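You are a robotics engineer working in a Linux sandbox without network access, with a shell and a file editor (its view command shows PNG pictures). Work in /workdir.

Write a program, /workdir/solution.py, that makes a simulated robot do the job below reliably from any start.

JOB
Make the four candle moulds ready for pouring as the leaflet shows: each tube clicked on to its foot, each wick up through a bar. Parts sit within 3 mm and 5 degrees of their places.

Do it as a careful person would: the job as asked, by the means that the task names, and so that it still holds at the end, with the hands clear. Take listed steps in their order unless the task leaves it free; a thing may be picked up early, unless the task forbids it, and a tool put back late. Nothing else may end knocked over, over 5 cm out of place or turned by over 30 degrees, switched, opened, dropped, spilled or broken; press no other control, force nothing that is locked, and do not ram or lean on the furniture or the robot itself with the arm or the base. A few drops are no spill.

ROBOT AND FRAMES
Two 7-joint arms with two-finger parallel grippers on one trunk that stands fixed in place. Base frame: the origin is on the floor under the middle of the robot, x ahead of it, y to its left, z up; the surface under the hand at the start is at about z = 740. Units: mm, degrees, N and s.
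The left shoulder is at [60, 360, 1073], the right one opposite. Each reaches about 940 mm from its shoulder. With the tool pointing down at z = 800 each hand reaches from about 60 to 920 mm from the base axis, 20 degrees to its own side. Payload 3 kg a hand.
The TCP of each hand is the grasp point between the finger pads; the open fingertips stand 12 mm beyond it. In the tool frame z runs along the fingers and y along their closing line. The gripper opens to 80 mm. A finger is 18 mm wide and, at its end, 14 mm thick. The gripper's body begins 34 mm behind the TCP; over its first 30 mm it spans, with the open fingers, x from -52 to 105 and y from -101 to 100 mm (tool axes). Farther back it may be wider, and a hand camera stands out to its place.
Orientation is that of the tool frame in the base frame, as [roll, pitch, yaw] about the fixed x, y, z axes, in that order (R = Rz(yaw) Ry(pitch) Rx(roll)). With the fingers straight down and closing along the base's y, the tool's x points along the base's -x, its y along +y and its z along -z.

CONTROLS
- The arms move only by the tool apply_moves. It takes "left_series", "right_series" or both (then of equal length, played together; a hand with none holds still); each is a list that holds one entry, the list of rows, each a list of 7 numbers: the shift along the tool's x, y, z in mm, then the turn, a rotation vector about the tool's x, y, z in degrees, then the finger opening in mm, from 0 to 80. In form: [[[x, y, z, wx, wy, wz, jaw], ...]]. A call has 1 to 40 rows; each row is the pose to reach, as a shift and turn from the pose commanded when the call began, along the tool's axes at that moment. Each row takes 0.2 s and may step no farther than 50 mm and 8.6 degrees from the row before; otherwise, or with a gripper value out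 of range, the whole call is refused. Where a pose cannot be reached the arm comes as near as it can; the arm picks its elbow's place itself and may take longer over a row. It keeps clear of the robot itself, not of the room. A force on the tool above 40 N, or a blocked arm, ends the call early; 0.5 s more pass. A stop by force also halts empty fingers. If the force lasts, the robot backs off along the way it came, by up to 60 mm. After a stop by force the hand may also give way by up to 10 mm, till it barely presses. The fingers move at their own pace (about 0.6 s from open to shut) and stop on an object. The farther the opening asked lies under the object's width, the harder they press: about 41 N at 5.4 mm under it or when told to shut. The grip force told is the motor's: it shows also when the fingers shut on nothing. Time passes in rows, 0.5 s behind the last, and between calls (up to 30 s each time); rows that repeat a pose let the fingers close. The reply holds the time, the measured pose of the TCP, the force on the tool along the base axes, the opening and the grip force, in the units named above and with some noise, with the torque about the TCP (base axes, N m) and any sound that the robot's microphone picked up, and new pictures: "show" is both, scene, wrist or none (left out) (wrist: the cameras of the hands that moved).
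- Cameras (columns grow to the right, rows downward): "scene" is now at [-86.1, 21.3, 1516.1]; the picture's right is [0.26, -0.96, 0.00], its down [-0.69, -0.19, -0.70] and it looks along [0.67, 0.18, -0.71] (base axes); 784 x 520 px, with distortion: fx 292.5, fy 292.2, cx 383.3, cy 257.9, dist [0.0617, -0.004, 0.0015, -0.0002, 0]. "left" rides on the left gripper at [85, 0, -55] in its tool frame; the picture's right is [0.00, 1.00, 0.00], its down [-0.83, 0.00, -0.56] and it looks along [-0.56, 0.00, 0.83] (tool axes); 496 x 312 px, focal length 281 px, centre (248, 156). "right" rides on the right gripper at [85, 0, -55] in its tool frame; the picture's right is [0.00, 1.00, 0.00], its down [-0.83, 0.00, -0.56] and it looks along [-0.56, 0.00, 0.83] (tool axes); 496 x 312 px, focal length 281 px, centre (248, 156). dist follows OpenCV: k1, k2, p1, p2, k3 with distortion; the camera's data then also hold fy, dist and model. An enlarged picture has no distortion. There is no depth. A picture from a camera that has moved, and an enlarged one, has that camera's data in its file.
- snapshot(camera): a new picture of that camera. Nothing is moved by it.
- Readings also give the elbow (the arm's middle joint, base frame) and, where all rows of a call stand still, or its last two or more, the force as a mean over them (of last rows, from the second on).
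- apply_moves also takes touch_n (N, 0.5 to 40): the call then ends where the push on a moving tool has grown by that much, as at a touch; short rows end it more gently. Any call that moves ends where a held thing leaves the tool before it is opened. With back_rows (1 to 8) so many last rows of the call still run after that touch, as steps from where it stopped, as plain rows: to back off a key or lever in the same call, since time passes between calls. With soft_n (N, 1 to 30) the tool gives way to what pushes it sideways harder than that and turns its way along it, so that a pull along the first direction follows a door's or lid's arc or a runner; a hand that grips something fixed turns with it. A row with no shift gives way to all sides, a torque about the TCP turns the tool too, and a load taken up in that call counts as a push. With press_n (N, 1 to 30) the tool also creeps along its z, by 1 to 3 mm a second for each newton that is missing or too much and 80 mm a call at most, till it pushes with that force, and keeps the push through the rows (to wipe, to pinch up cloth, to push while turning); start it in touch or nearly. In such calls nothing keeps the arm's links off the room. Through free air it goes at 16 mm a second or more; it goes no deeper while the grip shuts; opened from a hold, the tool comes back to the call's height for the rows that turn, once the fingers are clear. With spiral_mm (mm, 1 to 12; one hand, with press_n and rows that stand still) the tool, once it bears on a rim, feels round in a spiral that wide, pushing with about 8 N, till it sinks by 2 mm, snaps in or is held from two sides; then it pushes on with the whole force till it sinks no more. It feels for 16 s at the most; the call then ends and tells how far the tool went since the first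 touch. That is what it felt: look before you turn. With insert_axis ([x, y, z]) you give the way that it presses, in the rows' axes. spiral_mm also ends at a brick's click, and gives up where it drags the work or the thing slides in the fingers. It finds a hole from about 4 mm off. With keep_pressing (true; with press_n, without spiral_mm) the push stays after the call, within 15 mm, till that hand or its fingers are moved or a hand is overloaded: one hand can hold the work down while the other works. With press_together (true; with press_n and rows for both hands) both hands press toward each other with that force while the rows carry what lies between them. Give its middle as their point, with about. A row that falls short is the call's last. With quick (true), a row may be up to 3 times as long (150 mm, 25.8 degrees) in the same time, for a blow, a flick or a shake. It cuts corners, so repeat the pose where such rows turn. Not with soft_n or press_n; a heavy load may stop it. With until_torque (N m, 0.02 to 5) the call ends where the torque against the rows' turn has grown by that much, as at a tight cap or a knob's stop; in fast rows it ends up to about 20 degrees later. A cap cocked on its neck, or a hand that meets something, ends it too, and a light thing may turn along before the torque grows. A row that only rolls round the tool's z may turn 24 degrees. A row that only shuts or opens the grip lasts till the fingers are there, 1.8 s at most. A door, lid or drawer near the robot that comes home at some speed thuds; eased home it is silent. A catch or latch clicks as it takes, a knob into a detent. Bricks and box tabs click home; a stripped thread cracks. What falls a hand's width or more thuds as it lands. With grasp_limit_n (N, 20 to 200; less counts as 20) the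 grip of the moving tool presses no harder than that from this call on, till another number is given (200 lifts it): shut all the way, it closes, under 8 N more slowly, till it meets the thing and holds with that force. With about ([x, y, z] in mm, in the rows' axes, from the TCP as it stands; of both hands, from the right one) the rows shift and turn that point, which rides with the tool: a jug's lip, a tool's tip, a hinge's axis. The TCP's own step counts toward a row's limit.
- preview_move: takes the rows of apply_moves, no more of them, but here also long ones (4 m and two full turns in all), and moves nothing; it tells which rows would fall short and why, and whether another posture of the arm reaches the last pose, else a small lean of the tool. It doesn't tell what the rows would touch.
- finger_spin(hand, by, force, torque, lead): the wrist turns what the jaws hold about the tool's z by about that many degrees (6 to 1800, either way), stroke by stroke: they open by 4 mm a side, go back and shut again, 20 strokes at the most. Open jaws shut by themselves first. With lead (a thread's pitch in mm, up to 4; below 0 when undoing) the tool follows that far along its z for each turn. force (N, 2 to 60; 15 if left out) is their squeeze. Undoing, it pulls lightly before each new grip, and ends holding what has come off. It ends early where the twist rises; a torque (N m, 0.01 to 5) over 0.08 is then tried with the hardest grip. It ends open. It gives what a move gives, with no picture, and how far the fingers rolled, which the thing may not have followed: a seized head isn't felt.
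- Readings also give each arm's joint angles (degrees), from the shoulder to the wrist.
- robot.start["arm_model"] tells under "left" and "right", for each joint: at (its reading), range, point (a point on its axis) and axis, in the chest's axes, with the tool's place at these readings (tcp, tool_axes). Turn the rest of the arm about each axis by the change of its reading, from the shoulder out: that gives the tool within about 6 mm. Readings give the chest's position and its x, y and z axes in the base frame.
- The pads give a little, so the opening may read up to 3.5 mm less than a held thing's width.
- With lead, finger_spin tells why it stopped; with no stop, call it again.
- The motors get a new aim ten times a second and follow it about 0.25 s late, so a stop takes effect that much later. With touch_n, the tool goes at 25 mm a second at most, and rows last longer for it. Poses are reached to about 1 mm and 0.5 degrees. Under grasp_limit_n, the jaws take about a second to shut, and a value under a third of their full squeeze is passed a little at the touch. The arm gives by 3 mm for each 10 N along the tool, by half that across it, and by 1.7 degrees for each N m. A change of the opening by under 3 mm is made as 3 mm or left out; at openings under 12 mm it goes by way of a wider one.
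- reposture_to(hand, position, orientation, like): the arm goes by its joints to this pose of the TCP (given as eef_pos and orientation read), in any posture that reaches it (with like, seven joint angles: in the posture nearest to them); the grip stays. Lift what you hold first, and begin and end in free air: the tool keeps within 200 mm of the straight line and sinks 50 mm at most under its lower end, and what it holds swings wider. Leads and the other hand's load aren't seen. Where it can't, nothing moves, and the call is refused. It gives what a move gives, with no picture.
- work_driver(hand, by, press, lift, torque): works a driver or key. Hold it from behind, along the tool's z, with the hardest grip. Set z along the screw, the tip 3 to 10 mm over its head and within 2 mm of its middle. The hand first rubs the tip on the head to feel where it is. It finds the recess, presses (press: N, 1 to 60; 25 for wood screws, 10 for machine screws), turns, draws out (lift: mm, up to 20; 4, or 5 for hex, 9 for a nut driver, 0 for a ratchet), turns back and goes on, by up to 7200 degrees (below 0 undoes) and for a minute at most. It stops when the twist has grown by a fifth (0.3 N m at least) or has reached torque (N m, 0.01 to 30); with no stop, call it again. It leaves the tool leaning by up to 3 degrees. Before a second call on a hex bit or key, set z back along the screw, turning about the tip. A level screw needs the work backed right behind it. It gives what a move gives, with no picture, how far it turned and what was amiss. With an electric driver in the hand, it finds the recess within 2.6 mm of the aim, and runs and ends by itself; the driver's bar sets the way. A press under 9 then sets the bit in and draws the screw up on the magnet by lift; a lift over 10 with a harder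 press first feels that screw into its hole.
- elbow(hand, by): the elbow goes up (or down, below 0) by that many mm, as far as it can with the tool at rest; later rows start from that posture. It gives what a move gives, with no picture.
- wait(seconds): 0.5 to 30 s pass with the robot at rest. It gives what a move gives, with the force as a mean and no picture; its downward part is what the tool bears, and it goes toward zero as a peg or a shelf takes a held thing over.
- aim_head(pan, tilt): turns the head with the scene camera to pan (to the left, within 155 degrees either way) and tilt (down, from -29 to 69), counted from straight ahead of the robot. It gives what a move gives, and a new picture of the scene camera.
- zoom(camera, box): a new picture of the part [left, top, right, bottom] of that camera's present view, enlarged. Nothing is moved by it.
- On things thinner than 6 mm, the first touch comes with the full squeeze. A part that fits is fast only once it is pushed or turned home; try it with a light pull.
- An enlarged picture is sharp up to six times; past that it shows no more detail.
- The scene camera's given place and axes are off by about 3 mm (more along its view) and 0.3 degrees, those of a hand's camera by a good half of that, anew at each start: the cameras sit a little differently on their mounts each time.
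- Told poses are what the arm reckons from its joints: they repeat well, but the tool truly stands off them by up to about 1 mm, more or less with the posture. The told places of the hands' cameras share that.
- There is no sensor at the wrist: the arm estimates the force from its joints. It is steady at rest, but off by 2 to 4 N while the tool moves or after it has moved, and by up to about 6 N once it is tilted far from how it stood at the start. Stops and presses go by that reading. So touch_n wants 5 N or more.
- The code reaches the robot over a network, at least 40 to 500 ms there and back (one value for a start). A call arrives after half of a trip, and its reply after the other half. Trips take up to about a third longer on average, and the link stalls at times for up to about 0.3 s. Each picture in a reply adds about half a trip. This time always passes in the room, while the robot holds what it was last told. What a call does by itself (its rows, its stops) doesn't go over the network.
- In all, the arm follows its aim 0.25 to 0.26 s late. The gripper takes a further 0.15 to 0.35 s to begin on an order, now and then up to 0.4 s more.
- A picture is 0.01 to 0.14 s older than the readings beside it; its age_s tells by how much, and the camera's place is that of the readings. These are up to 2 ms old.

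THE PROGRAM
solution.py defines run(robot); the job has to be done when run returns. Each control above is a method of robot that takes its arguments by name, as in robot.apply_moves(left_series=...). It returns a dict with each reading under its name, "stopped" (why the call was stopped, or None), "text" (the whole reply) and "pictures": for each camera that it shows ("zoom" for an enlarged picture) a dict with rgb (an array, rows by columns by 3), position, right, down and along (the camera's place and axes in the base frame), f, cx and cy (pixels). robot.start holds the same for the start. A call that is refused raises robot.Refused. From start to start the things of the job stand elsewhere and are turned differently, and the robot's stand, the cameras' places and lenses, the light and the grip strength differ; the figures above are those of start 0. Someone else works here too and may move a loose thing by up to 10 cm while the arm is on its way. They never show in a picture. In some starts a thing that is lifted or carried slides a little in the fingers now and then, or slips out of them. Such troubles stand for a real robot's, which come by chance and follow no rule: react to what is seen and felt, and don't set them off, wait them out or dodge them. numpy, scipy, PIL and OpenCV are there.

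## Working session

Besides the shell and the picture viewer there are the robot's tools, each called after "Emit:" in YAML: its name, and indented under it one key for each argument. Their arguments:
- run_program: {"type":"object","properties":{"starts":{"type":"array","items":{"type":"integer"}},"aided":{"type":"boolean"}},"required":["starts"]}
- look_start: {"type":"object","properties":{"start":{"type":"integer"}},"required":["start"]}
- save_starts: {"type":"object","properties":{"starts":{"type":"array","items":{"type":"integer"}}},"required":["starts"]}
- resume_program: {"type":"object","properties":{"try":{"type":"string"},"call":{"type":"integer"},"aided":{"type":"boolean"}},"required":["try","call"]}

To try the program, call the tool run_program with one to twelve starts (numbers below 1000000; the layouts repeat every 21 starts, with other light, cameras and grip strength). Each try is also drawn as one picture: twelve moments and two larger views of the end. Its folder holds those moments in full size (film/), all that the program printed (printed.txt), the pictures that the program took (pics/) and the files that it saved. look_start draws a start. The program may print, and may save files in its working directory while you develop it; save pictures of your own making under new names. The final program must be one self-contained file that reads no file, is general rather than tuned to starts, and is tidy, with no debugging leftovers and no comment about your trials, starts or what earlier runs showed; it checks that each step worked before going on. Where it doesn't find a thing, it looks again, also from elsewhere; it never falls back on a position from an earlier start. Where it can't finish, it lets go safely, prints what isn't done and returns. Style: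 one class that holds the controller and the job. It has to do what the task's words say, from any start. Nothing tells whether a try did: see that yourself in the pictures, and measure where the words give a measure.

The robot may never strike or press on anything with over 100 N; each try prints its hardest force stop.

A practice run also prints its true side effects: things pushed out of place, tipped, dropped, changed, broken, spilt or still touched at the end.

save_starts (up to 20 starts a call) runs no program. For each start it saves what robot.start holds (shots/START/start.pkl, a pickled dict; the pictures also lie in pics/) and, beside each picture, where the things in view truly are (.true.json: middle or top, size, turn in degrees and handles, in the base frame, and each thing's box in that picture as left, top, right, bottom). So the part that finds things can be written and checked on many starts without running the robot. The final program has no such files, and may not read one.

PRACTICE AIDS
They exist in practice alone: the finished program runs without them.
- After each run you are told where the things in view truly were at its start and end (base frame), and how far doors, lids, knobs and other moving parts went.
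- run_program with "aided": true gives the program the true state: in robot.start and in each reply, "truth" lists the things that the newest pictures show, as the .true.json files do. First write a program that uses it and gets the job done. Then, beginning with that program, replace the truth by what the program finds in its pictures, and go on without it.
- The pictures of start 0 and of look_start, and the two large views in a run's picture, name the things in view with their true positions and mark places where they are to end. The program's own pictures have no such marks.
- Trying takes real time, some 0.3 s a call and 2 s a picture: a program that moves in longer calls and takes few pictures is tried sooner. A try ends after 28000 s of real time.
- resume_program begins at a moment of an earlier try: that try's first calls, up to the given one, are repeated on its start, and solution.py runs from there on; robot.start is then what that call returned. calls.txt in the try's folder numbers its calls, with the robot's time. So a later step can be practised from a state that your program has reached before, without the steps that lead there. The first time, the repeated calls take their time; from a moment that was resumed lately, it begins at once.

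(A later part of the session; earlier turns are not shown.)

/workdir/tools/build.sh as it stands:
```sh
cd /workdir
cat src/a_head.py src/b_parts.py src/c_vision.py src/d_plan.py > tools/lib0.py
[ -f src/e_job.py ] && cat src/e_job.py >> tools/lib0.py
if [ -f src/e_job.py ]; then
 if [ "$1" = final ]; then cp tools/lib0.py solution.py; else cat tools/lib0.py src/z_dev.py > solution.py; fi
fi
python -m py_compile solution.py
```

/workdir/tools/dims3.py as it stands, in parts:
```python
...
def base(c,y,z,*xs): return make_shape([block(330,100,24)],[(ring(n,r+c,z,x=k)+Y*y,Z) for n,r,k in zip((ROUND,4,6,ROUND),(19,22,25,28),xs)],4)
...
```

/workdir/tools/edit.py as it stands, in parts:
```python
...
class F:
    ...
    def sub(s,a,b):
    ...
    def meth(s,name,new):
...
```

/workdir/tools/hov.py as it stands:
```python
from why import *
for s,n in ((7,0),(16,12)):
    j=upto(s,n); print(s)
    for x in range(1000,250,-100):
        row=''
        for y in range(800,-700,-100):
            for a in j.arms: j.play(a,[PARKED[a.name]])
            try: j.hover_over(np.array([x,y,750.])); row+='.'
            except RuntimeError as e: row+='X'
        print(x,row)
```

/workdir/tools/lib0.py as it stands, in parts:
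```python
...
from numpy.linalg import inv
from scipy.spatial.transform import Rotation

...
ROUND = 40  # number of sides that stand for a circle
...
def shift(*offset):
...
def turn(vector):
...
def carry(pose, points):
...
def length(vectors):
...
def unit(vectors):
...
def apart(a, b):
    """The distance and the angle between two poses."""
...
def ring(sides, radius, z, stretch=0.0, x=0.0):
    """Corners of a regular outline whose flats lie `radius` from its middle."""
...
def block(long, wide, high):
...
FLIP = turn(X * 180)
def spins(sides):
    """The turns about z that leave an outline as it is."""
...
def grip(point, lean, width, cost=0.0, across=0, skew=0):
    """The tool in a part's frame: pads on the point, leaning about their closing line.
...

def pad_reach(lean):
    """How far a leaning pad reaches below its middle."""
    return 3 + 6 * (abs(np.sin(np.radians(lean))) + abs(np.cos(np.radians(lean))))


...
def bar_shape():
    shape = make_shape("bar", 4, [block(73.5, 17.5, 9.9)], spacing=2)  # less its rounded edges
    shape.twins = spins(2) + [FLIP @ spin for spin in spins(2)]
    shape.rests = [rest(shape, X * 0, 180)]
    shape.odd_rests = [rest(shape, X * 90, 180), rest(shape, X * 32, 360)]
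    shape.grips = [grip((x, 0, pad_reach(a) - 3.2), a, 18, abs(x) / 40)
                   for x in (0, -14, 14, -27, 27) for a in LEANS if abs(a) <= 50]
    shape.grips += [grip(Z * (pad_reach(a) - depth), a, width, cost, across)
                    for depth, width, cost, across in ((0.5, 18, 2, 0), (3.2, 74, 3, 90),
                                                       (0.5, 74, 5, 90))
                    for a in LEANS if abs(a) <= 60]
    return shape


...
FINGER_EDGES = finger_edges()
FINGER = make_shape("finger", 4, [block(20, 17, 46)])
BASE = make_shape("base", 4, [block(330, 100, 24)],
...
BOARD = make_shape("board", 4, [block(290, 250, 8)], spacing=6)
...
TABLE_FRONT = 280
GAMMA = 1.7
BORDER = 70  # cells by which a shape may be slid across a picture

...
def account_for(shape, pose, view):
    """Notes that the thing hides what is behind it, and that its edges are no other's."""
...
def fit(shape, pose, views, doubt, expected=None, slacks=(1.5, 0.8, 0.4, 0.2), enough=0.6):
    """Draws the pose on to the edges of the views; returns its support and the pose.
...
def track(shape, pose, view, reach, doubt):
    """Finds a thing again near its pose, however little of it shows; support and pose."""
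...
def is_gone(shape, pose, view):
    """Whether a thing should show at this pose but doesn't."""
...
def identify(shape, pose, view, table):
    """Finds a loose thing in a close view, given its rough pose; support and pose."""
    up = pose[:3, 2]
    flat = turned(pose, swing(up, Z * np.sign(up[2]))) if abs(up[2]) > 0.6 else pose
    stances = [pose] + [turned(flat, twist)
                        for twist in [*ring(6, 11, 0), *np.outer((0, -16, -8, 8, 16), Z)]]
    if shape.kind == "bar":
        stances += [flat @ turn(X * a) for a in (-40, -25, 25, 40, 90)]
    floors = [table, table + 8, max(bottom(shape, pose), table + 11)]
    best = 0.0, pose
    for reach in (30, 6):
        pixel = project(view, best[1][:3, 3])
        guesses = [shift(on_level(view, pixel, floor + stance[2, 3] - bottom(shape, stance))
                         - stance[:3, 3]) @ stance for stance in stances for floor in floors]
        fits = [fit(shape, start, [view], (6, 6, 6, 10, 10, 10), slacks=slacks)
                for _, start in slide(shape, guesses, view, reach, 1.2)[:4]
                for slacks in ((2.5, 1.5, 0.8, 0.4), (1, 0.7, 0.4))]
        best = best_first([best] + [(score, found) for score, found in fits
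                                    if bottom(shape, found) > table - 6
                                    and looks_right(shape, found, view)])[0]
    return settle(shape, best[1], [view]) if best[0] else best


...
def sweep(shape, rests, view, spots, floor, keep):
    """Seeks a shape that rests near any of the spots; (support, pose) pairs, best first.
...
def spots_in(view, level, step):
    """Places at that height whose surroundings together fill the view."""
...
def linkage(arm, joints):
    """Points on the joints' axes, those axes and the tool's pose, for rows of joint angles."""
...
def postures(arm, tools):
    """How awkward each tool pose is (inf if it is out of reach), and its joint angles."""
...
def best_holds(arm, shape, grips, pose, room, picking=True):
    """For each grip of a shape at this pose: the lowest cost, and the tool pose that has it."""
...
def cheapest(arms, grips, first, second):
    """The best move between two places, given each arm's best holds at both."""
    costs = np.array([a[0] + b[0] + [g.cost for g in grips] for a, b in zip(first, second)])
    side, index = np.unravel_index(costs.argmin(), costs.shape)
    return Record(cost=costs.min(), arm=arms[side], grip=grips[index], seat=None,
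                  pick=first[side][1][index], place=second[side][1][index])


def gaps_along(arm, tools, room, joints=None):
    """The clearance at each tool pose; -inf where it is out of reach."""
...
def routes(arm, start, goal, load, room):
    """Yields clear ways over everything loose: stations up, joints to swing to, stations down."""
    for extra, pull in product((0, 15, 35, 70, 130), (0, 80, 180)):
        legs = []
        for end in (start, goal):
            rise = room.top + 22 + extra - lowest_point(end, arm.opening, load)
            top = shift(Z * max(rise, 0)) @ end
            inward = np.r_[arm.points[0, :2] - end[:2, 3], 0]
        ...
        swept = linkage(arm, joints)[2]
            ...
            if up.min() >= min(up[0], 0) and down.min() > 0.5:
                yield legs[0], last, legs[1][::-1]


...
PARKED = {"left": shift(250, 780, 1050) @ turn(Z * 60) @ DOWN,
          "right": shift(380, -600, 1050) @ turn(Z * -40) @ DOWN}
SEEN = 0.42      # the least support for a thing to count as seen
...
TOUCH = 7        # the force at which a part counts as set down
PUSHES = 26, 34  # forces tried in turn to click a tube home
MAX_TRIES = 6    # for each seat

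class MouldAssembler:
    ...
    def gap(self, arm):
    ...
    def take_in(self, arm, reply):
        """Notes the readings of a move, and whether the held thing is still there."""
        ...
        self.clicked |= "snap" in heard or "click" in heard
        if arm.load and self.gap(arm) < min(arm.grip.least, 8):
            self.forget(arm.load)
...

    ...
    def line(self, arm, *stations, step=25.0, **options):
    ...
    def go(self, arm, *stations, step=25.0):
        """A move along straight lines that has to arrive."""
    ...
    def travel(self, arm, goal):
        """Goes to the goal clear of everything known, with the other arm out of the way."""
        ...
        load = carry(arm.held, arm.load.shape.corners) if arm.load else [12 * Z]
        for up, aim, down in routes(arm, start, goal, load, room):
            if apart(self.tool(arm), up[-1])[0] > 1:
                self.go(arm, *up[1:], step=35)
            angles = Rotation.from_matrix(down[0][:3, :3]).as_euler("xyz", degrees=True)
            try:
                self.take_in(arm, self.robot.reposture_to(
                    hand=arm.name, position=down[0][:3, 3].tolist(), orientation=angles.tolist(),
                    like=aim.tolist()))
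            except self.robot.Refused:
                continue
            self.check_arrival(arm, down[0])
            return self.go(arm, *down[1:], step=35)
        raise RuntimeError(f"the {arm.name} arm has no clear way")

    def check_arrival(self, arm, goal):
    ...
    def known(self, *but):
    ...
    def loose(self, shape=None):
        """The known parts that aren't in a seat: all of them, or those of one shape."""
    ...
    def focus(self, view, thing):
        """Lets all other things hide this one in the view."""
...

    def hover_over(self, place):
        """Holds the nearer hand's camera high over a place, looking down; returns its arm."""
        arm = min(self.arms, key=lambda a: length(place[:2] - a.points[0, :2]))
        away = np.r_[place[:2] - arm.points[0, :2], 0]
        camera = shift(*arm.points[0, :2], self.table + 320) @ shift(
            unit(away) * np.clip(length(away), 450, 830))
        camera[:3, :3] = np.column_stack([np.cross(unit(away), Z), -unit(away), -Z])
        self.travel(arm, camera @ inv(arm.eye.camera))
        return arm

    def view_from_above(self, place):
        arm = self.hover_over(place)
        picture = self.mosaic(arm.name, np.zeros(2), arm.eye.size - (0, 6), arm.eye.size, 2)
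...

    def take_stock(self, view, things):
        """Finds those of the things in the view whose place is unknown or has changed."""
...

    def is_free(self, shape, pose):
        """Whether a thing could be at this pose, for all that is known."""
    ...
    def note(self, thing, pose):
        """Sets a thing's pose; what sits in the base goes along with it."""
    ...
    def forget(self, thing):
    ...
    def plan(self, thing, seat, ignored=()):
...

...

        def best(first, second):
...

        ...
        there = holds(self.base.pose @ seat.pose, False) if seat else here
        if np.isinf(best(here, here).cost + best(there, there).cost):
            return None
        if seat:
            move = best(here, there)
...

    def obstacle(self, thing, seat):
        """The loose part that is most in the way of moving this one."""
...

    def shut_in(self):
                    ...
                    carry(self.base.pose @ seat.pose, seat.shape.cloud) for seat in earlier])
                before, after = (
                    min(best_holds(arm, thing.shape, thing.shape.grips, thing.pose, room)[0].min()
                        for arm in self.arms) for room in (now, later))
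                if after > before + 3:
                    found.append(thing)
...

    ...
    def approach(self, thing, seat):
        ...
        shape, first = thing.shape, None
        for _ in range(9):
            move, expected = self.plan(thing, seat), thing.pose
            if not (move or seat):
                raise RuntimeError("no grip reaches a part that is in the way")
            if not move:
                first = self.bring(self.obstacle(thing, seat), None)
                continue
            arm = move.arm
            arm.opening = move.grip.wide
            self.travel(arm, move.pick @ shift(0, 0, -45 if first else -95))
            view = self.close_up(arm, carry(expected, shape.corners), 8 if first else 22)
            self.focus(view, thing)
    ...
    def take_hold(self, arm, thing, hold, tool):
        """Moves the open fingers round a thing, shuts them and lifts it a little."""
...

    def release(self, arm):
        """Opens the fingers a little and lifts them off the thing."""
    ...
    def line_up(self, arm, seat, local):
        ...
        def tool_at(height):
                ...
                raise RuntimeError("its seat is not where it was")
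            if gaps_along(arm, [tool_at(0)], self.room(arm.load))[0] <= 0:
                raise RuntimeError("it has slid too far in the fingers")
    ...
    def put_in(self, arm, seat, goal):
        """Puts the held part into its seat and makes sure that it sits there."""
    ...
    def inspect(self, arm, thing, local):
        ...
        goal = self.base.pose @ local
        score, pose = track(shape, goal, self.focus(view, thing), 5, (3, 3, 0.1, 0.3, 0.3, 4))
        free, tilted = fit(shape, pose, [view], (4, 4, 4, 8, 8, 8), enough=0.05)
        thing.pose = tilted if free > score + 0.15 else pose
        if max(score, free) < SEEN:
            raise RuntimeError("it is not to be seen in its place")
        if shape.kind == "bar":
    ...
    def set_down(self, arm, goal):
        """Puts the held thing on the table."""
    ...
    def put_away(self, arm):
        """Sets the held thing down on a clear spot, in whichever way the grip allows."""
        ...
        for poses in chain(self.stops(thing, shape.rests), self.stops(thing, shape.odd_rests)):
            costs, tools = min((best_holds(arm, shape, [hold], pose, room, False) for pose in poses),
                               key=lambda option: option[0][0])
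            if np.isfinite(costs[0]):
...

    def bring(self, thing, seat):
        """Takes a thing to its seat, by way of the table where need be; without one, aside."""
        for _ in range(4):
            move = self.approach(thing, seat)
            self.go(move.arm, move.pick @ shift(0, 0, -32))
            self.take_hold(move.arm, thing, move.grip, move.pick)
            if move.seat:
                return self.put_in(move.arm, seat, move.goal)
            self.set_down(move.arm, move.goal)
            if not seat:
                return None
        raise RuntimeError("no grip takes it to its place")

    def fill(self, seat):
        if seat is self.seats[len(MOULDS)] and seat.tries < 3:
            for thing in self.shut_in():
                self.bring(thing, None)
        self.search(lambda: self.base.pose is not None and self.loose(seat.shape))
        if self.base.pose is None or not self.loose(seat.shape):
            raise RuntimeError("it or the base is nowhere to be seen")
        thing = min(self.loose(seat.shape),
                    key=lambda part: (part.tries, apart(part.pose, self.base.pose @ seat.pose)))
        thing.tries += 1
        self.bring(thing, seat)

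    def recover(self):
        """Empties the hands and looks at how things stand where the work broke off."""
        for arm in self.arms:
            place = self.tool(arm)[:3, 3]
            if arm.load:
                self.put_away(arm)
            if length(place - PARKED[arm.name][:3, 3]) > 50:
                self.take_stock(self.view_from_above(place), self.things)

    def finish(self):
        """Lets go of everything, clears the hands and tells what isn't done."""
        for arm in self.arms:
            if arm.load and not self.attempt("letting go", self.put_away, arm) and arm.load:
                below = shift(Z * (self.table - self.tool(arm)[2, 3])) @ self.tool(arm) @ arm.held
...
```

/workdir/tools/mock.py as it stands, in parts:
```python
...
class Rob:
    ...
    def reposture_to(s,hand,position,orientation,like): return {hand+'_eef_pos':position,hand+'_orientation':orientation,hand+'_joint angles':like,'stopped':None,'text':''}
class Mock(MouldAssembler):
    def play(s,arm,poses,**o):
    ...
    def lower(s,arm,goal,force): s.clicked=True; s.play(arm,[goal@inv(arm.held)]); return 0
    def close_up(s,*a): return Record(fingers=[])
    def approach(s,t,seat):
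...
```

```bash
cd /workdir/tools && python - <<'E'
from edit import F
with F('b_parts') as f:
    f.sub('block(73.5, 17.5, 9.9)','block(73.7, 17.9, 9.9)')
    f.sub('''def pad_reach(lean):''','''def fingertip(lean, side):
    """The open hand with the tip of one finger on the origin, and the other a little higher."""
    tool = turn(X * 8 * side) @ turn(Y * lean) @ FLIP
    tips = carry(tool, list(product((-8, 8), (-52, -42, 42, 52), [12])))
    lowest = tips[tips[:, 2] < tips[:, 2].min() + 3]
    return Record(tool=shift(-lowest.mean(0)) @ tool, cost=0, skew=0, width=80, wide=80, ajar=80)


def pad_reach(lean):''')
    f.sub('''FINGER = make_shape''','''TOUCHES = Record(twins=spins(ROUND),
                 grips=[fingertip(*way) for way in product((-45, -35, -20, 0, 25), (1, -1))])
FINGER = make_shape''')
with F('c_vision') as f:
    f.sub('(0, -16, -8, 8, 16), Z)','np.arange(-27, 28, 9), Z)')
    f.sub('GAMMA = 1.7\n','GAMMA = 1.7  # power that turns the grey values of a picture into light\n')
with F('d_plan') as f:
    f.sub('yield legs[0], last, legs[1][::-1]','yield legs[0], joints, legs[1][::-1]')
    f.sub('stations up, joints to swing to, stations down','stations up, joint angles, stations down')
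    f.sub('seat=None,\n','seat=None, drag=False,\n')
with F('e_job') as f:
    f.sub('MAX_TRIES = 6 ','MAX_TRIES = 8 ')
    f.sub('''        if arm.load and self.gap(arm) < min(arm.grip.least, 8):''','''        if arm.load and ("left the tool" in str(reply["stopped"])
                         or self.gap(arm) < min(arm.grip.least, 8)):''')
    f.sub('''        for up, aim, down in routes(arm, start, goal, load, room):
            if apart(self.tool(arm), up[-1])[0] > 1:
                self.go(arm, *up[1:], step=35)
            angles = Rotation.from_matrix(down[0][:3, :3]).as_euler("xyz", degrees=True)
            try:
                self.take_in(arm, self.robot.reposture_to(
                    hand=arm.name, position=down[0][:3, 3].tolist(), orientation=angles.tolist(),
                    like=aim.tolist()))
            except self.robot.Refused:
                continue
            self.check_arrival(arm, down[0])
            return self.go(arm, *down[1:], step=35)
        raise RuntimeError(f"the {arm.name} arm has no clear way")
''','''        for up, across, down in routes(arm, start, goal, load, room):
            if apart(start, up[-1])[0] > 1:
                self.go(arm, *up[1:], step=35)
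            self.reposture(arm, across)
            return self.go(arm, *down[1:], step=35)
        raise RuntimeError(f"the {arm.name} arm has no clear way")

    def reposture(self, arm, joints):
        """Swings the arm through rows of joint angles, in as few legs as it accepts."""
        goal = linkage(arm, joints)[2][-1]
        angles = Rotation.from_matrix(goal[:3, :3]).as_euler("xyz", degrees=True)
        try:
            self.take_in(arm, self.robot.reposture_to(
                hand=arm.name, position=goal[:3, 3].tolist(), orientation=angles.tolist(),
                like=joints[-1].tolist()))
        except self.robot.Refused:
            if len(joints) < 4:
                raise
            for half in np.array_split(joints, 2):
                self.reposture(arm, half)
        self.check_arrival(arm, goal)
''')
    f.meth('hover_over','''
    def hover_over(self, place):
        """Holds the nearer hand's camera high over a place, looking down; returns its arm."""
        arm = min(self.arms, key=lambda a: length(place[:2] - a.points[0, :2]))
        away = place[:2] - arm.points[0, :2]
        eye = shift(*arm.points[0, :2] + unit(away) * np.clip(length(away), 380, 830),
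                    self.table + 320)
        tools = eye @ np.array(spins(ROUND)) @ FLIP @ inv(arm.eye.camera)
        costs = postures(arm, tools)[0] - gaps_along(arm, tools, self.room())
        self.travel(arm, tools[costs.argmin()])
        return arm
''')
    f.meth('take_stock','''
    def is_fast(self, thing):
        """Whether a thing can't have left its place since it was last seen."""
        if not thing.seat:
            return thing.shape.kind in ("board", "leaflet")
        return thing.shape.kind == "tube" or any(
            seat is thing.seat for part in self.things if part.seat for seat in part.seat.below)

    def take_stock(self, view, things):
        """Finds those of the things in the view whose place is unknown or has changed."""
        hands = list(view.covers)
        for thing in reversed(self.known()):
            view.covers = hands + [(t.shape, t.pose) for t in self.known(thing)
                                   if t.shape is not BOARD]
            if not self.is_fast(thing) and is_gone(thing.shape, thing.pose, view):
                self.forget(thing)
        view.covers = hands
        for thing in self.known():
            account_for(thing.shape, thing.pose, view)
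        for usual, shape in product((True, False), {id(t.shape): t.shape for t in things}.values()):
            missing = [thing for thing in things if thing.shape is shape and thing.pose is None]
            rests, large = shape.rests if usual else shape.odd_rests, shape.radius > 100
            if not (missing and rests):
                continue
            spots = spots_in(view, self.table + rests[0][0][2, 3], 200 if large else 100)
            floor = (lambda place: self.table) if large else self.floor
            for score, pose in sweep(shape, rests, view, spots, floor, 6 + 4 * len(missing)):
                if missing and score > SEEN and self.is_free(shape, pose):
                    self.note(missing.pop(0), pose)
                    account_for(shape, pose, view)
''')
    f.sub('''        if np.isinf(best(here, here).cost + best(there, there).cost):
            return None
''','''        if seat and np.isinf(best(there, there).cost):
            return None
        if np.isinf(best(here, here).cost):
            return self.plan_drag(thing, room)
''')
    f.sub('''    def obstacle(self, thing, seat):''','''    def plan_drag(self, thing, room):
        """A move that draws a low thing, under one fingertip, to where a grip reaches it."""
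        shape, cloud = thing.shape, carry(thing.pose, thing.shape.cloud)
        if np.ptp(cloud[:, 2]) > 58:
            return None
        top = shift(*thing.pose[:2, 3], cloud[:, 2].max())
        floor = max(map(self.floor, cloud[::len(cloud) // 40 + 1]))
        others = KDTree(room.points[room.points[:, 2] > floor + 2])
        least = min(others.query(cloud)[0].min() - 1, 4)

        def touches(pose, picking):
            return [best_holds(arm, TOUCHES, TOUCHES.grips, pose, room, picking)
                    for arm in self.arms]

        here, moves = touches(top, True), []
        for way in np.vstack([ring(12, 30, 0), ring(12, 60, 0)]):
            if min(others.query(cloud + k / 4 * way)[0].min() for k in range(1, 5)) > least:
                move = cheapest(self.arms, TOUCHES.grips, here, touches(shift(way) @ top, False))
                if np.isfinite(move.cost):
                    move.cost += self.picking_cost(shape, shift(way) @ thing.pose, room)
                    move.drag = True
                    moves.append(move)
        return min((move for move in moves if np.isfinite(move.cost)),
                   key=lambda move: move.cost, default=None)

    def picking_cost(self, shape, pose, room):
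        extras = [hold.cost for hold in shape.grips]
        return min(min(best_holds(arm, shape, shape.grips, pose, room)[0] + extras)
                   for arm in self.arms)

    def obstacle(self, thing, seat):''')
    f.sub('''                before, after = (
                    min(best_holds(arm, thing.shape, thing.shape.grips, thing.pose, room)[0].min()
                        for arm in self.arms) for room in (now, later))
''','''                before, after = (self.picking_cost(thing.shape, thing.pose, room)
                                 for room in (now, later))
''')
    f.sub('''            if not (move or seat):
                raise RuntimeError("no grip reaches a part that is in the way")
            if not move:
                first = self.bring(self.obstacle(thing, seat), None)
                continue
            arm = move.arm
            arm.opening = move.grip.wide
            self.travel(arm, move.pick @ shift(0, 0, -45 if first else -95))
''','''            if move:
                arm, move.arm.opening = move.arm, move.grip.wide
                self.travel(arm, move.pick @ shift(0, 0, -45 if first else -95))
            elif not first:
                arm = self.hover_over(expected[:3, 3])
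            elif seat:
                first = self.bring(self.obstacle(thing, seat), None)
                continue
            else:
                raise RuntimeError("no grip reaches a part that is in the way")
''')
    f.sub('for _ in range(9):','for _ in range(14):')
    f.sub('''    def release(self, arm):''','''    def drag(self, thing, move):
        """Sets a fingertip on the thing and draws it along the table."""
        arm, way = move.arm, (move.goal - thing.pose)[:3, 3] * (1, 1, 0)
        self.go(arm, shift(6 * Z) @ move.pick, step=8)
        if not self.line(arm, shift(-14 * Z) @ move.pick, step=1.5, touch_n=TOUCH):
            raise RuntimeError("the fingertip does not meet it")
        start = self.tool(arm)
        self.line(arm, shift(way) @ start, step=3, press_n=TOUCH,
                  insert_axis=(-start[2, :3]).tolist())
        thing.pose = shift((self.tool(arm) - start)[:3, 3] * (1, 1, 0)) @ thing.pose
        self.go(arm, shift(40 * Z) @ self.tool(arm), step=10)

    def release(self, arm):''')
    f.sub('gaps_along(arm, [tool_at(0)], self','gaps_along(arm, [tool_at(3)], self')
    f.sub('''        score, pose = track(shape, goal, self.focus(view, thing), 5, (3, 3, 0.1, 0.3, 0.3, 4))
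        free, tilted = fit(shape, pose, [view], (4, 4, 4, 8, 8, 8), enough=0.05)
        thing.pose = tilted if free > score + 0.15 else pose
        if max(score, free) < SEEN:
''','''        score, thing.pose = track(shape, goal, self.focus(view, thing), 5, (3, 3, 0.1, 1, 1, 4))
        if score < SEEN:
''')
    f.sub('''            costs, tools = min((best_holds(arm, shape, [hold], pose, room, False) for pose in poses),
                               key=lambda option: option[0][0])''','''            costs, tools = min((best_holds(arm, shape, [hold], shift(3 * Z) @ pose, room, False)
                                for pose in poses), key=lambda option: option[0][0])''')
    f.meth('bring','''
    def bring(self, thing, seat):
        """Takes a thing to its seat, by way of the table where need be; without one, aside."""
        for _ in range(6):
            move = self.approach(thing, seat)
            self.go(move.arm, move.pick @ shift(0, 0, -32))
            if move.drag:
                self.drag(thing, move)
                continue
            self.take_hold(move.arm, thing, move.grip, move.pick)
            if move.seat:
                return self.put_in(move.arm, seat, move.goal)
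            self.set_down(move.arm, move.goal)
            if not seat:
                return None
        raise RuntimeError("no grip takes it to its place")

    def blocks(self, thing, seat):
        """Whether a loose thing lies in or over a seat."""
        points = carry(inv(self.base.pose @ seat.pose) @ thing.pose, thing.shape.cloud)
        corners = seat.shape.corners
        return any((length(points[:, :2]) < length(corners[:, :2]).max() + 3)
                   & (points[:, 2] > corners[:, 2].min() - 2))
''')
    f.sub('''        thing = min(self.loose(seat.shape),
                    key=lambda part: (part.tries, apart(part.pose, self.base.pose @ seat.pose)))
        thing.tries += 1
''','''        thing = min(self.loose(seat.shape), key=lambda part: (
            not self.blocks(part, seat), part.tries, apart(part.pose, self.base.pose @ seat.pose)))
        for other in self.loose():
            if other is not thing and self.blocks(other, seat):
                return self.bring(other, None)
        thing.tries += 1
''')
    f.sub('''        self.bring(thing, seat)

    def recover''','''        return self.bring(thing, seat)

    def recover''')
    f.meth('recover','''
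    def recover(self):
        """Empties the hands and looks at where the work broke off, and at the base."""
        places = [self.tool(arm)[:3, 3] for arm in self.arms
                  if apart(self.tool(arm), PARKED[arm.name])[0] > 50]
        for arm in self.arms:
            if arm.load:
                self.put_away(arm)
        for place in places:
            self.take_stock(self.view_from_above(place), self.things)
        if self.base.pose is not None:
            self.take_stock(self.view_from_above(self.base.pose[:3, 3]), self.things)
''')
with F('a_head') as f:
    f.sub('from scipy.spatial.transform','from scipy.spatial import KDTree\nfrom scipy.spatial.transform')
t=open('mock.py').read()
t=t.replace("    def close_up(","    def drag(s,t,m): t.pose=m.goal; s.play(m.arm,[shift(40*Z)@m.place]); s.out.append('DRAG%s'%(m.place-m.pick)[:2,3].round())\n    def close_up(")
open('mock.py','w').write(t)
E
bash build.sh && python hov.py | grep X; ./mk 0 16 7 15 5 3
```

```text
0 Fsq:L46/46(6)w80,DRAG[-66.  -6.],l21/30(4) Twi:r40/40(3) The:r38/38(4)w56 Tsq:r40/40(5) Tsl:R30/30(5),l0/0 Bsq:R12/10(8)w74,l0/0 Bsl:R0/0,l0/0 52s
3 Fwi:L35/35(11),l0/0 The:r38/38(6)w56 Tsq:r40/40(3) Bsl:R10/10(4),l0/0 53s
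5 Wwi:b>L20/20(11)w74,l10/10 The:r38/38(4)w56 Tsq:R20/20(6),l20/20(3) Bwi:R18/10(10)w74,l10/10 Bsq:R0/0,l0/0 Bsl:R8/0(3),l0/0 60s
7 Fwi:L27/40(7),l10/10 Fsq:L26/26w80,DRAG[-37. -15.],l10/10 The:r38/38(6)w56 Tsq:r40/40(6) Tsl:R45/45(16),l40/50 Bsl:R0/0(3),l0/0 68s
15 Fwi:L36/36(6)w80,DRAG[-87. -32.],l20/20 Fsq:l20/20(4) Twi:r40/40(4) The:l38/38(7)w56 Tsq:R30/30(8),l20/20(3) Tsl:R20/20(4),l0/0 Bsq:R0/10(3),l0/0 58s
16 Fsq:L46/46(8)w80,DRAG[-66.  -6.],l20/20(4) Twi:r40/40(3) The:R0/0(7),r38/38(4)w56 Tsq:l30/30(3) Bsl:R0/0(3),l0/0 56s
```

```bash
cd /workdir/tools && python - <<'E'
from edit import F
with F('e_job') as f:
    f.meth('plan_drag','''
    def plan_drag(self, thing, room):
        """A move that draws a low thing, under one fingertip, to where a grip reaches it."""
        cloud = carry(thing.pose, thing.shape.cloud)
        top = shift(*thing.pose[:2, 3], cloud[:, 2].max())
        touches = [best_holds(arm, TOUCHES, TOUCHES.grips, top, room) for arm in self.arms]
        move = cheapest(self.arms, TOUCHES.grips, touches, touches)
        if np.ptp(cloud[:, 2]) > 58 or np.isinf(move.cost):
            return None
        floor = max(map(self.floor, cloud[::len(cloud) // 40 + 1]))
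        others = KDTree(room.points[room.points[:, 2] > floor + 2])
        move.cost, move.drag = np.inf, True
        for way in np.vstack([ring(12, 30, 0), ring(12, 60, 0)]):
            gaps = [others.query(cloud + k * way)[0].min() for k in np.linspace(0, 1, 5)]
            if min(gaps) > min(gaps[0] - 1, 4) and gaps_along(
                    move.arm, [shift(way) @ move.pick], room)[0] > 2:
                cost = self.picking_cost(thing.shape, shift(way) @ thing.pose, room)
                if cost < move.cost:
                    move.cost, move.place = cost, shift(way) @ move.pick
        return move if np.isfinite(move.cost) else None
''')
    f.sub("(move.goal - thing.pose)[:3, 3] * (1, 1, 0)\n        self.go","(move.place - move.pick)[:3, 3] * (1, 1, 0)\n        self.go")
E
bash build.sh; ./mk 0 16 7 15 | cut -c1-100
```

```text
0 Fsq:L46/46w80,DRAG[-60. -16.],l21/30 Twi:r40/40(3) The:r38/38(4)w56 Tsq:r40/40(5) Tsl:R30/30(5),l0
7 Fwi:L27/40(7),l10/10 Fsq:L26/26w80,DRAG[-60. -16.],l10/10 The:r38/38(6)w56 Tsq:r40/40(6) Tsl:R45/4
15 Fwi:L46/46w80,DRAG[-60. -16.],l20/20 Fsq:l20/20(4) Twi:r40/40(4) The:l38/38(7)w56 Tsq:R30/30(8),l
16 Fsq:L46/46w80,DRAG[-60. -16.],l20/20 Twi:r40/40(3) The:R0/0(7),r38/38(4)w56 Tsq:l30/30(3) Bsl:R0/
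```

Emit:
run_program:
  starts: [0,16,15,5]
  aided: true

```text
start 0: the program ran to its end; ended at 886 s after 590 calls; force stops 1, the hardest at 40 N; side effects: none; picture: runs/016_start0/film.png
truly, at the start (base frame, mm): mould base middle [765.0, 80.0, 752.0], turned -90.0 degrees; slim mould foot middle [765.0, 448.0, 761.0], turned -78.0 degrees; tabbed wick middle [667.0, 467.0, 806.0], turned -78.0 degrees; wick bar middle [857.0, -376.0, 750.0], turned -94.0 degrees; square mould foot middle [948.0, 341.0, 758.0], turned -122.0 degrees; tabbed wick middle [679.0, 412.0, 806.0], turned -78.0 degrees; wick bar middle [608.0, -148.0, 753.0], turned -153.0 degrees; hexagon mould foot middle [852.0, 371.0, 761.0], turned 10.0 degrees; tabbed wick middle [690.0, 357.0, 806.0], turned -78.0 degrees; wick bar middle [612.0, 15.0, 745.0], turned 111.0 degrees; wide mould foot middle [840.0, 555.0, 760.0], turned -12.0 degrees; tabbed wick middle [702.0, 302.0, 806.0], turned -78.0 degrees; wick bar middle [782.0, -423.0, 745.0], turned -27.0 degrees; slim mould tube middle [917.0, -277.0, 796.0], turned -1.0 degrees; square mould tube middle [819.0, -123.0, 789.0], turned 122.0 degrees; hexagon mould tube middle [766.0, -194.0, 784.0], turned -78.0 degrees
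truly, at the end (base frame, mm): mould base middle [765.0, 80.0, 752.0], turned -90.0 degrees; slim mould foot middle [770.0, 204.0, 769.0], turned -104.0 degrees; tabbed wick middle [769.0, 204.0, 833.0], turned -111.0 degrees; wick bar middle [770.0, 124.0, 861.0], turned -90.0 degrees; square mould foot middle [770.0, 124.0, 769.0], turned 180.0 degrees; tabbed wick middle [770.0, 124.0, 833.0], turned -66.0 degrees; wick bar middle [770.0, 42.0, 851.0], turned 90.0 degrees; hexagon mould foot middle [770.0, 42.0, 769.0], turned -30.0 degrees; tabbed wick middle [769.0, 42.0, 833.0], turned -137.0 degrees; wick bar middle [770.0, -43.0, 841.0], turned 91.0 degrees; wide mould foot middle [770.0, -43.0, 769.0], turned -98.0 degrees; tabbed wick middle [770.0, -43.0, 833.0], turned -142.0 degrees; wick bar middle [770.0, 203.0, 875.0], turned -90.0 degrees; slim mould tube middle [770.0, 204.0, 822.0], turned 153.0 degrees; square mould tube middle [770.0, 124.0, 815.0], turned 90.0 degrees; hexagon mould tube middle [770.0, 42.0, 810.0], turned -150.0 degrees

start 16: the program ran to its end; ended at 911 s after 558 calls; force stops 1, the hardest at 40 N; side effects: none; picture: runs/016_start16/film.png
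truly, at the start (base frame, mm): mould base middle [715.0, 180.0, 752.0], turned -90.0 degrees; slim mould foot middle [715.0, 562.0, 761.0], turned -165.0 degrees; tabbed wick middle [617.0, 567.0, 806.0], turned -78.0 degrees; wick bar middle [558.0, 283.0, 745.0], turned -11.0 degrees; square mould foot middle [935.0, 446.0, 753.0], turned 134.0 degrees; tabbed wick middle [629.0, 512.0, 806.0], turned -78.0 degrees; wick bar middle [417.0, 71.0, 745.0], turned 32.0 degrees; hexagon mould foot middle [764.0, 431.0, 761.0], turned 100.0 degrees; tabbed wick middle [640.0, 457.0, 806.0], turned -78.0 degrees; wick bar middle [608.0, -268.0, 753.0], turned -114.0 degrees; wide mould foot middle [827.0, 560.0, 761.0], turned -155.0 degrees; tabbed wick middle [652.0, 402.0, 806.0], turned -78.0 degrees; wick bar middle [561.0, 156.0, 745.0], turned -146.0 degrees; slim mould tube middle [607.0, 15.0, 788.0], turned 18.0 degrees; square mould tube middle [758.0, -31.0, 789.0], turned 125.0 degrees; hexagon mould tube middle [686.0, -48.0, 784.0], turned -67.0 degrees
truly, at the end (base frame, mm): mould base middle [715.0, 180.0, 752.0], turned -90.0 degrees; slim mould foot middle [721.0, 303.0, 769.0], turned 110.0 degrees; tabbed wick middle [721.0, 304.0, 833.0], turned -98.0 degrees; wick bar middle [720.0, 142.0, 851.0], turned -90.0 degrees; square mould foot middle [720.0, 223.0, 769.0], turned 180.0 degrees; tabbed wick middle [720.0, 223.0, 833.0], turned -138.0 degrees; wick bar middle [720.0, 224.0, 861.0], turned -90.0 degrees; hexagon mould foot middle [720.0, 142.0, 769.0], turned -30.0 degrees; tabbed wick middle [720.0, 141.0, 833.0], turned -111.0 degrees; wick bar middle [720.0, 304.0, 875.0], turned 89.0 degrees; wide mould foot middle [720.0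, 58.0, 769.0], turned 91.0 degrees; tabbed wick middle [720.0, 58.0, 833.0], turned -107.0 degrees; wick bar middle [720.0, 59.0, 841.0], turned 90.0 degrees; slim mould tube middle [721.0, 303.0, 822.0], turned 43.0 degrees; square mould tube middle [720.0, 223.0, 815.0], turned 90.0 degrees; hexagon mould tube middle [720.0, 142.0, 810.0], turned -30.0 degrees

start 15: the program ran to its end; ended at 935 s after 634 calls; force stops 0; side effects: none; picture: runs/016_start15/film.png
truly, at the start (base frame, mm): mould base middle [765.0, 230.0, 752.0], turned -90.0 degrees; slim mould foot middle [789.0, 589.0, 761.0], turned 135.0 degrees; tabbed wick middle [667.0, 617.0, 806.0], turned -78.0 degrees; wick bar middle [795.0, -219.0, 752.0], turned 113.0 degrees; square mould foot middle [896.0, 511.0, 761.0], turned -103.0 degrees; tabbed wick middle [679.0, 562.0, 806.0], turned -78.0 degrees; wick bar middle [551.0, -190.0, 745.0], turned -52.0 degrees; hexagon mould foot middle [818.0, 508.0, 761.0], turned 105.0 degrees; tabbed wick middle [690.0, 507.0, 806.0], turned -78.0 degrees; wick bar middle [658.0, 226.0, 745.0], turned 56.0 degrees; wide mould foot middle [881.0, 688.0, 761.0], turned 49.0 degrees; tabbed wick middle [702.0, 452.0, 806.0], turned -78.0 degrees; wick bar middle [650.0, 100.0, 745.0], turned 113.0 degrees; slim mould tube middle [872.0, -148.0, 796.0], turned 143.0 degrees; square mould tube middle [853.0, -25.0, 789.0], turned -78.0 degrees; hexagon mould tube middle [744.0, -22.0, 784.0], turned 141.0 degrees
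truly, at the end (base frame, mm): mould base middle [765.0, 230.0, 752.0], turned -90.0 degrees; slim mould foot middle [770.0, 354.0, 769.0], turned 52.0 degrees; tabbed wick middle [770.0, 354.0, 833.0], turned -106.0 degrees; wick bar middle [769.0, 274.0, 861.0], turned -90.0 degrees; square mould foot middle [769.0, 273.0, 769.0], turned -180.0 degrees; tabbed wick middle [769.0, 273.0, 833.0], turned -96.0 degrees; wick bar middle [770.0, 354.0, 875.0], turned -90.0 degrees; hexagon mould foot middle [769.0, 191.0, 769.0], turned 30.0 degrees; tabbed wick middle [769.0, 191.0, 833.0], turned -137.0 degrees; wick bar middle [769.0, 192.0, 851.0], turned -90.0 degrees; wide mould foot middle [770.0, 108.0, 769.0], turned -13.0 degrees; tabbed wick middle [770.0, 108.0, 833.0], turned -66.0 degrees; wick bar middle [770.0, 109.0, 841.0], turned 90.0 degrees; slim mould tube middle [770.0, 354.0, 822.0], turned 141.0 degrees; square mould tube middle [769.0, 273.0, 815.0], turned 90.0 degrees; hexagon mould tube middle [769.0, 191.0, 810.0], turned 90.0 degrees

start 5: the program ran to its end; ended at 1475 s after 969 calls; force stops 0; side effects: none; picture: runs/016_start5/film.png
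truly, at the start (base frame, mm): mould base middle [765.0, 130.0, 752.0], turned -90.0 degrees; slim mould foot middle [774.0, 507.0, 761.0], turned -80.0 degrees; tabbed wick middle [677.0, 530.0, 806.0], turned -80.0 degrees; wick bar middle [863.0, 158.0, 745.0], turned -113.0 degrees; square mould foot middle [654.0, 212.0, 753.0], turned -120.0 degrees; tabbed wick middle [686.0, 474.0, 806.0], turned -80.0 degrees; wick bar middle [652.0, -296.0, 753.0], turned 173.0 degrees; hexagon mould foot middle [787.0, 352.0, 761.0], turned -79.0 degrees; tabbed wick middle [696.0, 419.0, 806.0], turned -80.0 degrees; wick bar middle [733.0, -64.0, 751.0], turned 19.0 degrees; wide mould foot middle [832.0, 575.0, 761.0], turned 59.0 degrees; tabbed wick middle [705.0, 364.0, 806.0], turned -80.0 degrees; wick bar middle [755.0, -342.0, 750.0], turned 60.0 degrees; slim mould tube middle [549.0, -2.0, 788.0], turned -133.0 degrees; square mould tube middle [854.0, -125.0, 789.0], turned -78.0 degrees; hexagon mould tube middle [753.0, -129.0, 784.0], turned 92.0 degrees
truly, at the end (base frame, mm): mould base middle [765.0, 130.0, 752.0], turned -90.0 degrees; slim mould foot middle [770.0, 253.0, 769.0], turned -80.0 degrees; tabbed wick middle [770.0, 253.0, 833.0], turned -109.0 degrees; wick bar middle [769.0, 93.0, 851.0], turned 90.0 degrees; square mould foot middle [770.0, 173.0, 769.0], turned 180.0 degrees; tabbed wick middle [769.0, 173.0, 833.0], turned -102.0 degrees; wick bar middle [520.0, 2.0, 745.0], turned -180.0 degrees; hexagon mould foot middle [770.0, 92.0, 769.0], turned 90.0 degrees; tabbed wick middle [769.0, 92.0, 833.0], turned -135.0 degrees; wick bar middle [768.0, 8.0, 841.0], turned 90.0 degrees; wide mould foot middle [770.0, 7.0,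 769.0], turned 6.0 degrees; tabbed wick middle [769.0, 8.0, 833.0], turned -117.0 degrees; wick bar middle [769.0, 173.0, 861.0], turned -90.0 degrees; slim mould tube middle [770.0, 253.0, 822.0], turned -116.0 degrees; square mould tube middle [770.0, 173.0, 815.0], turned 0.0 degrees; hexagon mould tube middle [770.0, 92.0, 810.0], turned 30.0 degrees
```

```bash
cd /workdir && cat > tools/sm <<'E'
#!/bin/bash
for s in $@; do echo "#### $s"; /workdir/tools/lg $s | grep -E '!!!|END|Not done|Trace|Error|press_n|above 40|inspect [1-9]|REFUSED' | cut -c1-${W:-190} | uniq -c | sed 's/^ *1 //'; done
E
chmod +x tools/sm; sed -i 's/_start$1\* /_start$1 /' tools/lg; tools/sm 0 16 15 5
```

```text
#### 0
!!! c74 foot of the square mould: the fingertip does not meet it
!!! c83 recovering: the left arm did not arrive (out of reach)
 c92 l 22 {'press_n': 7 'insert_axis': [-0.7009092642998507 -0.13242679681669967 0.70084901847938]} at [857.8 295.5 790.9] d[2.1 0.6 3] r[0.5 -1 -0.1] F [2.4 1.3 7.0] gap 80.0 
!!! c84 foot of the square mould: the left arm did not arrive (out of reach)
 REFUSED reposture_to it found no way there; nothing moved
 inspect 1.4 mm 0.6 deg
 inspect 1.8 mm 0.8 deg
END t886 calls 589 cpu 79
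#### 16
 c84 l 12 {'press_n': 7 'insert_axis': [-0.6984152854310058 -0.13410744528085725 0.7030158477563422]} at [873.2 426.4 783.3] d[0.6 0.4 -0.9] r[0.4 -0.8 -0.1] F [2.7 -2.0 5.6] gap 80.0 
!!! c74 foot of the square mould: the left arm did not arrive (out of reach)
END t911 calls 558 cpu 89
#### 15
 c32 l 22 {'press_n': 7 'insert_axis': [-0.7009092642998507 -0.13364980679136942 0.7006168227806635]} at [796.4 635.8 791.5] d[-0.7 0 -0.2] r[0.3 -0.3 0] F [4.3 -2.5 7.7] gap 80.0 
      2  REFUSED reposture_to it found no way there; nothing moved
!!! c306 tube of the square mould: it slipped out of the fingers
!!! c333 tube of the square mould: it slipped out of the fingers
!!! c405 tube of the slim mould: it slipped out of the fingers
!!! c433 tube of the slim mould: it slipped out of the fingers
END t935 calls 632 cpu 90
#### 5
 inspect 1.0 mm 0.5 deg
 inspect 1.1 mm 0.5 deg
 inspect 1.0 mm 0.4 deg
      2  REFUSED reposture_to it found no way there; nothing moved
 c411 r 22 {'press_n': 7 'insert_axis': [-0.0 -0.1322563902571223 0.9912155402515416]} at [633.7 -65.7 768] d[1.6 0.7 -0.5] r[0 -0.6 0] F [3.4 -1.6 6.6] gap 79.9 
 inspect 1.1 mm 0.1 deg
!!! c504 bar of the square mould: it is not where it was seen
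!!! c621 bar of the slim mould: it is not where it was seen
!!! c671 bar of the slim mould: it is not where it was seen
!!! c702 bar of the slim mould: no grip reaches it
!!! c735 bar of the slim mould: no grip reaches it
!!! c749 bar of the slim mould: it is not where it was seen
!!! c768 bar of the slim mould: it is not where it was seen
!!! c857 bar of the slim mould: no grip reaches it
!!! c908 bar of the slim mould: it is not where it was seen
Not done: bar of the slim mould
END t1475 calls 967 cpu 217
```

```bash
cd /workdir && for n in 1 2; do W=330 tools/sec 0 'foot of the sq' $n | head -14; done; W=330 tools/sec 16 'foot of the sq' | head -14; grep -n -i "force" runs/016_start0/calls.txt | head -5; sed -n 80,86p runs/016_start0/calls.txt | cut -c1-200
```

```text
== foot of the square mould t94 call 74 cpu14
 plan left cost2.2 RELAY w80 pick [922 313 795 46 -3 102] place [862 297 795 46 13 89] 0.6s
 identify foot 0.80 [947.9 340.9 758.9] t8.8 y-33.1 d[-7.8 -1.6 1] r[-0.2 0.5 -0.4] E[-0.1 -0.1 0.9] y-122 t9 #021
 plan left cost1.4 RELAY w80 pick [914 311 796 46 -1 99] place [854 295 796 46 13 88] 0.7s
 settle foot 0.80 [947.9 340.8 758.7] t8.9 y-33.1 d[0 -0.1 -0.2] r[-0.1 0.1 0] E[-0.1 -0.2 0.7] y-122 t9 #022
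 c83 l 15 T7} at [915.9 311.8 787] d[1.4 0.5 4.6] r[0.4 -1 0.2] F [-1.4 0.2 5.4] gap 79.7 
!!! c74 foot of the square mould: the fingertip does not meet it
 at c83 None []
 c84 l 6 at [916.6 312.3 916.3] d[0.7 0.5 -4.3] r[-0.3 0.6 0] F [0.1 0.2 -1.3] gap 80.0 
 TEXT ["left joints allow a turn about the tool's z of: [340.0 -10.0]"]
!!! c83 recovering: the left arm did not arrive (out of reach)
 at c84 None []
== foot of the square mould t112 call 84 cpu15
 plan left cost1.4 RELAY w80 pick [914 311 796 46 -1 99] place [854 295 796 46 13 88] 0.7s
 identify foot 0.75 [947.8 340.5 758.6] t8.9 y-33.0 d[-0.1 -0.3 -0.1] r[-0.1 0 0.1] E[-0.2 -0.5 0.6] y-122 t9 #023
 plan left cost1.4 RELAY w80 pick [914 311 796 46 -1 99] place [854 295 796 46 13 88] 0.7s
 settle foot 0.70 [947.5 340.7 759.3] t9.2 y-33.1 d[-0.3 0.2 0.7] r[0.1 0.4 0] E[-0.5 -0.3 1.3] y-122 t9 #024
 c91 l 15 T7} at [915.6 311.2 787.9] d[1.4 0 4.8] r[0.2 -0.6 0.2] F [-0.4 0.6 -1.2] gap 80.0 TOUCH 
 c92 l 22 {'press_n': 7 'insert_axis': [-0.7009092642998507 -0.13242679681669967 0.70084901847938]} at [857.8 295.5 790.9] d[2.1 0.6 3] r[0.5 -1 -0.1] F [2.4 1.3 7.0] gap 80.0 
 c93 l 5 at [856.6 295.7 824.4] d[-1.2 0.2 -6.5] r[-0.5 1 0] F [0.3 1.4 -2.1] gap 80.0 
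 TEXT ["left joints allow a turn about the tool's z of: [350.0 -30.0]"]
!!! c84 foot of the square mould: the left arm did not arrive (out of reach)
 at c93 None []
 stock c100 #025 
 stock c106 #026 
== foot of the square mould t107 call 74 cpu15
 plan left cost7.7 RELAY w80 pick [899 417 789 46 7 95] place [877 438 789 46 12 90] 0.7s
 identify foot 0.74 [935.4 447.2 753.5] t0.0 y-45.8 d[2.9 1.2 -0.8] r[1.7 -1.3 0.8] E[0.4 1.2 0.5] y134 t0 #021
 plan left cost7.8 RELAY w80 pick [902 418 788 46 6 95] place [872 426 788 46 12 89] 1.0s
 settle foot 0.75 [935.2 447.3 753.9] t0.0 y-45.9 d[-0.1 0 0.3] r[0 0 0] E[0.2 1.3 0.9] y134 t0 #022
 c83 l 15 T7} at [902.5 418 784.2] d[0.8 0.2 10.3] r[0.3 -0.1 0.1] F [-0.4 -1.8 1.3] gap 80.0 TOUCH 
 c84 l 12 {'press_n': 7 'insert_axis': [-0.6984152854310058 -0.13410744528085725 0.7030158477563422]} at [873.2 426.4 783.3] d[0.6 0.4 -0.9] r[0.4 -0.8 -0.1] F [2.7 -2.0 5.6] gap 80.0 
 c85 l 5 at [872.2 426 818.2] d[-1 -0.4 -5.1] r[-0.5 0.9 0.2] F [0.3 -0.3 -1.7] gap 80.0 
 TEXT ["left joints allow a turn about the tool's z of: [330.0 -30.0]"]
!!! c74 foot of the square mould: the left arm did not arrive (out of reach)
 at c85 None []
 stock c92 #023 
 stock c98 #024 
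80 103.8 s zoom
81 104.8 s apply_moves
82 106.4 s apply_moves
83 110.0 s apply_moves
84 111.8 s apply_moves
85 114.1 s apply_moves
86 114.2 s zoom
```

```bash
cd /workdir && for s in 0 16; do tools/lg $s | grep -n -B3 -A3 -E 'stopped' | cut -c1-330; done; tools/lg 0 | grep -E 'T26|T34' | cut -c1-150
```

```text
261- identify bar 0.73 [611.1 16.5 742.5] tilt0.0 yaw-68.5 d[-0.4 2.7 -3.5] r[1.7 -1.3 1] E[-0.9 1.5 -2.5] yaw111 tilt0 #111
262- plan right cost1.2 direct w18 pick [621 -9 755 -10 5 -92] place [770 -71 850 -10 2 -75] 1.0s
263- settle bar 0.60 [611.6 16 743.3] tilt0.0 yaw-68.6 d[0.5 -0.5 -1.7] r[0 0 -0.1] E[-0.4 1 -1.7] yaw111 tilt0 #112
264: c428 r 10 T12} at [621.8 -10 753.5] d[0.1 -0.4 0.5] r[-0.1 -0.1 -0.1] F [0.6 0.5 0.3] gap 30.6 stopped in row 10 (right hand): the force on the tool passed its limit at 40 N (the readings are from after the stop); the commanded pose is now the measured one 
265- c429 r 2 at [621.8 -10 753.6] d[0 0 0.1] r[0 0 0] F [0.5 0.9 0.1] gap 17.0 
266- in_hand bar 0.86 [769.3 -43.4 914.4] tilt0.5 yaw-89.9 d[0.2 0.3 -1.4] r[0 0.5 0] E[-0.7 0.6 -0.6] yaw90 tilt0 #113
267- track group 0.76 [764.5 80.4 752.3] tilt0.0 yaw-89.9 d[-0.4 0.4 0.2] r[0 0 0.1] E[-0.5 0.4 0.3] yaw-90 tilt0 #114
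258- identify bar 0.80 [561.3 156.7 742.4] tilt3.5 yaw33.9 d[0 0.2 -2.9] r[4.2 -0.5 0.3] E[0.3 0.7 -2.6] yaw-146 tilt0 #111
259- plan left cost0.9 direct w18 pick [584 171 757 8 2 48] place [720 30 850 10 -2 -57] 0.9s
260- settle bar 0.66 [561.6 156.7 743.5] tilt0.0 yaw33.9 d[0.2 0 -3.1] r[-3.5 0.1 -0.1] E[0.6 0.7 -1.5] yaw-146 tilt0 #112
261: c425 l 10 T12} at [583.9 171.8 753.7] d[-0.5 -0.3 0.5] r[0 0 -0.1] F [1.6 -0.6 1.2] gap 30.0 stopped in row 10 (left hand): the force on the tool passed its limit at 40 N (the readings are from after the stop); the commanded pose is now the measured one 
262- c426 l 2 at [583.8 171.8 753.7] d[-0.1 0 0] r[0 0 0] F [2.1 -0.4 2.2] gap 17.2 
263- in_hand bar 0.78 [720.1 56.9 914.2] tilt0.3 yaw-90.3 d[-0.1 -0.4 -1.4] r[0 0.1 -0.1] E[0.1 -0.1 0.2] yaw90 tilt0 #113
264- track group 0.64 [714.2 181.2 752.2] tilt0.0 yaw-90.0 d[-0.8 0.9 0.3] r[0 0 0] E[-0.8 1.2 0.2] yaw-90 tilt0 #114
 c300 r 16 T26} at [770.1 -44.5 829.8] d[0.6 -0.5 18.9] r[0.1 -0.3 -0.1] F [0.5 0.2 3.0] gap 53.8 part z805.0 TOUCH ['heard: snap']
 c328 r 16 T26} at [767.3 42.1 840.4] d[0.5 0 19.1] r[-0.1 -0.4 0] F [1.0 2.1 0.5] gap 55.4 part z810.3 TOUCH ['heard: snap']
 c370 r 16 T26} at [768.1 124.1 857.6] d[1 0.4 19.1] r[-0.3 -0.3 -0.2] F [-1.9 1.0 1.1] gap 41.9 part z815.1 TOUCH ['heard: snap']
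 c417 l 16 T26} at [771 202.6 864.3] d[0.7 0.4 19.2] r[-0.3 -0.6 0] F [0.2 -0.3 2.1] gap 35.5 part z821.9 TOUCH ['heard: snap']
```

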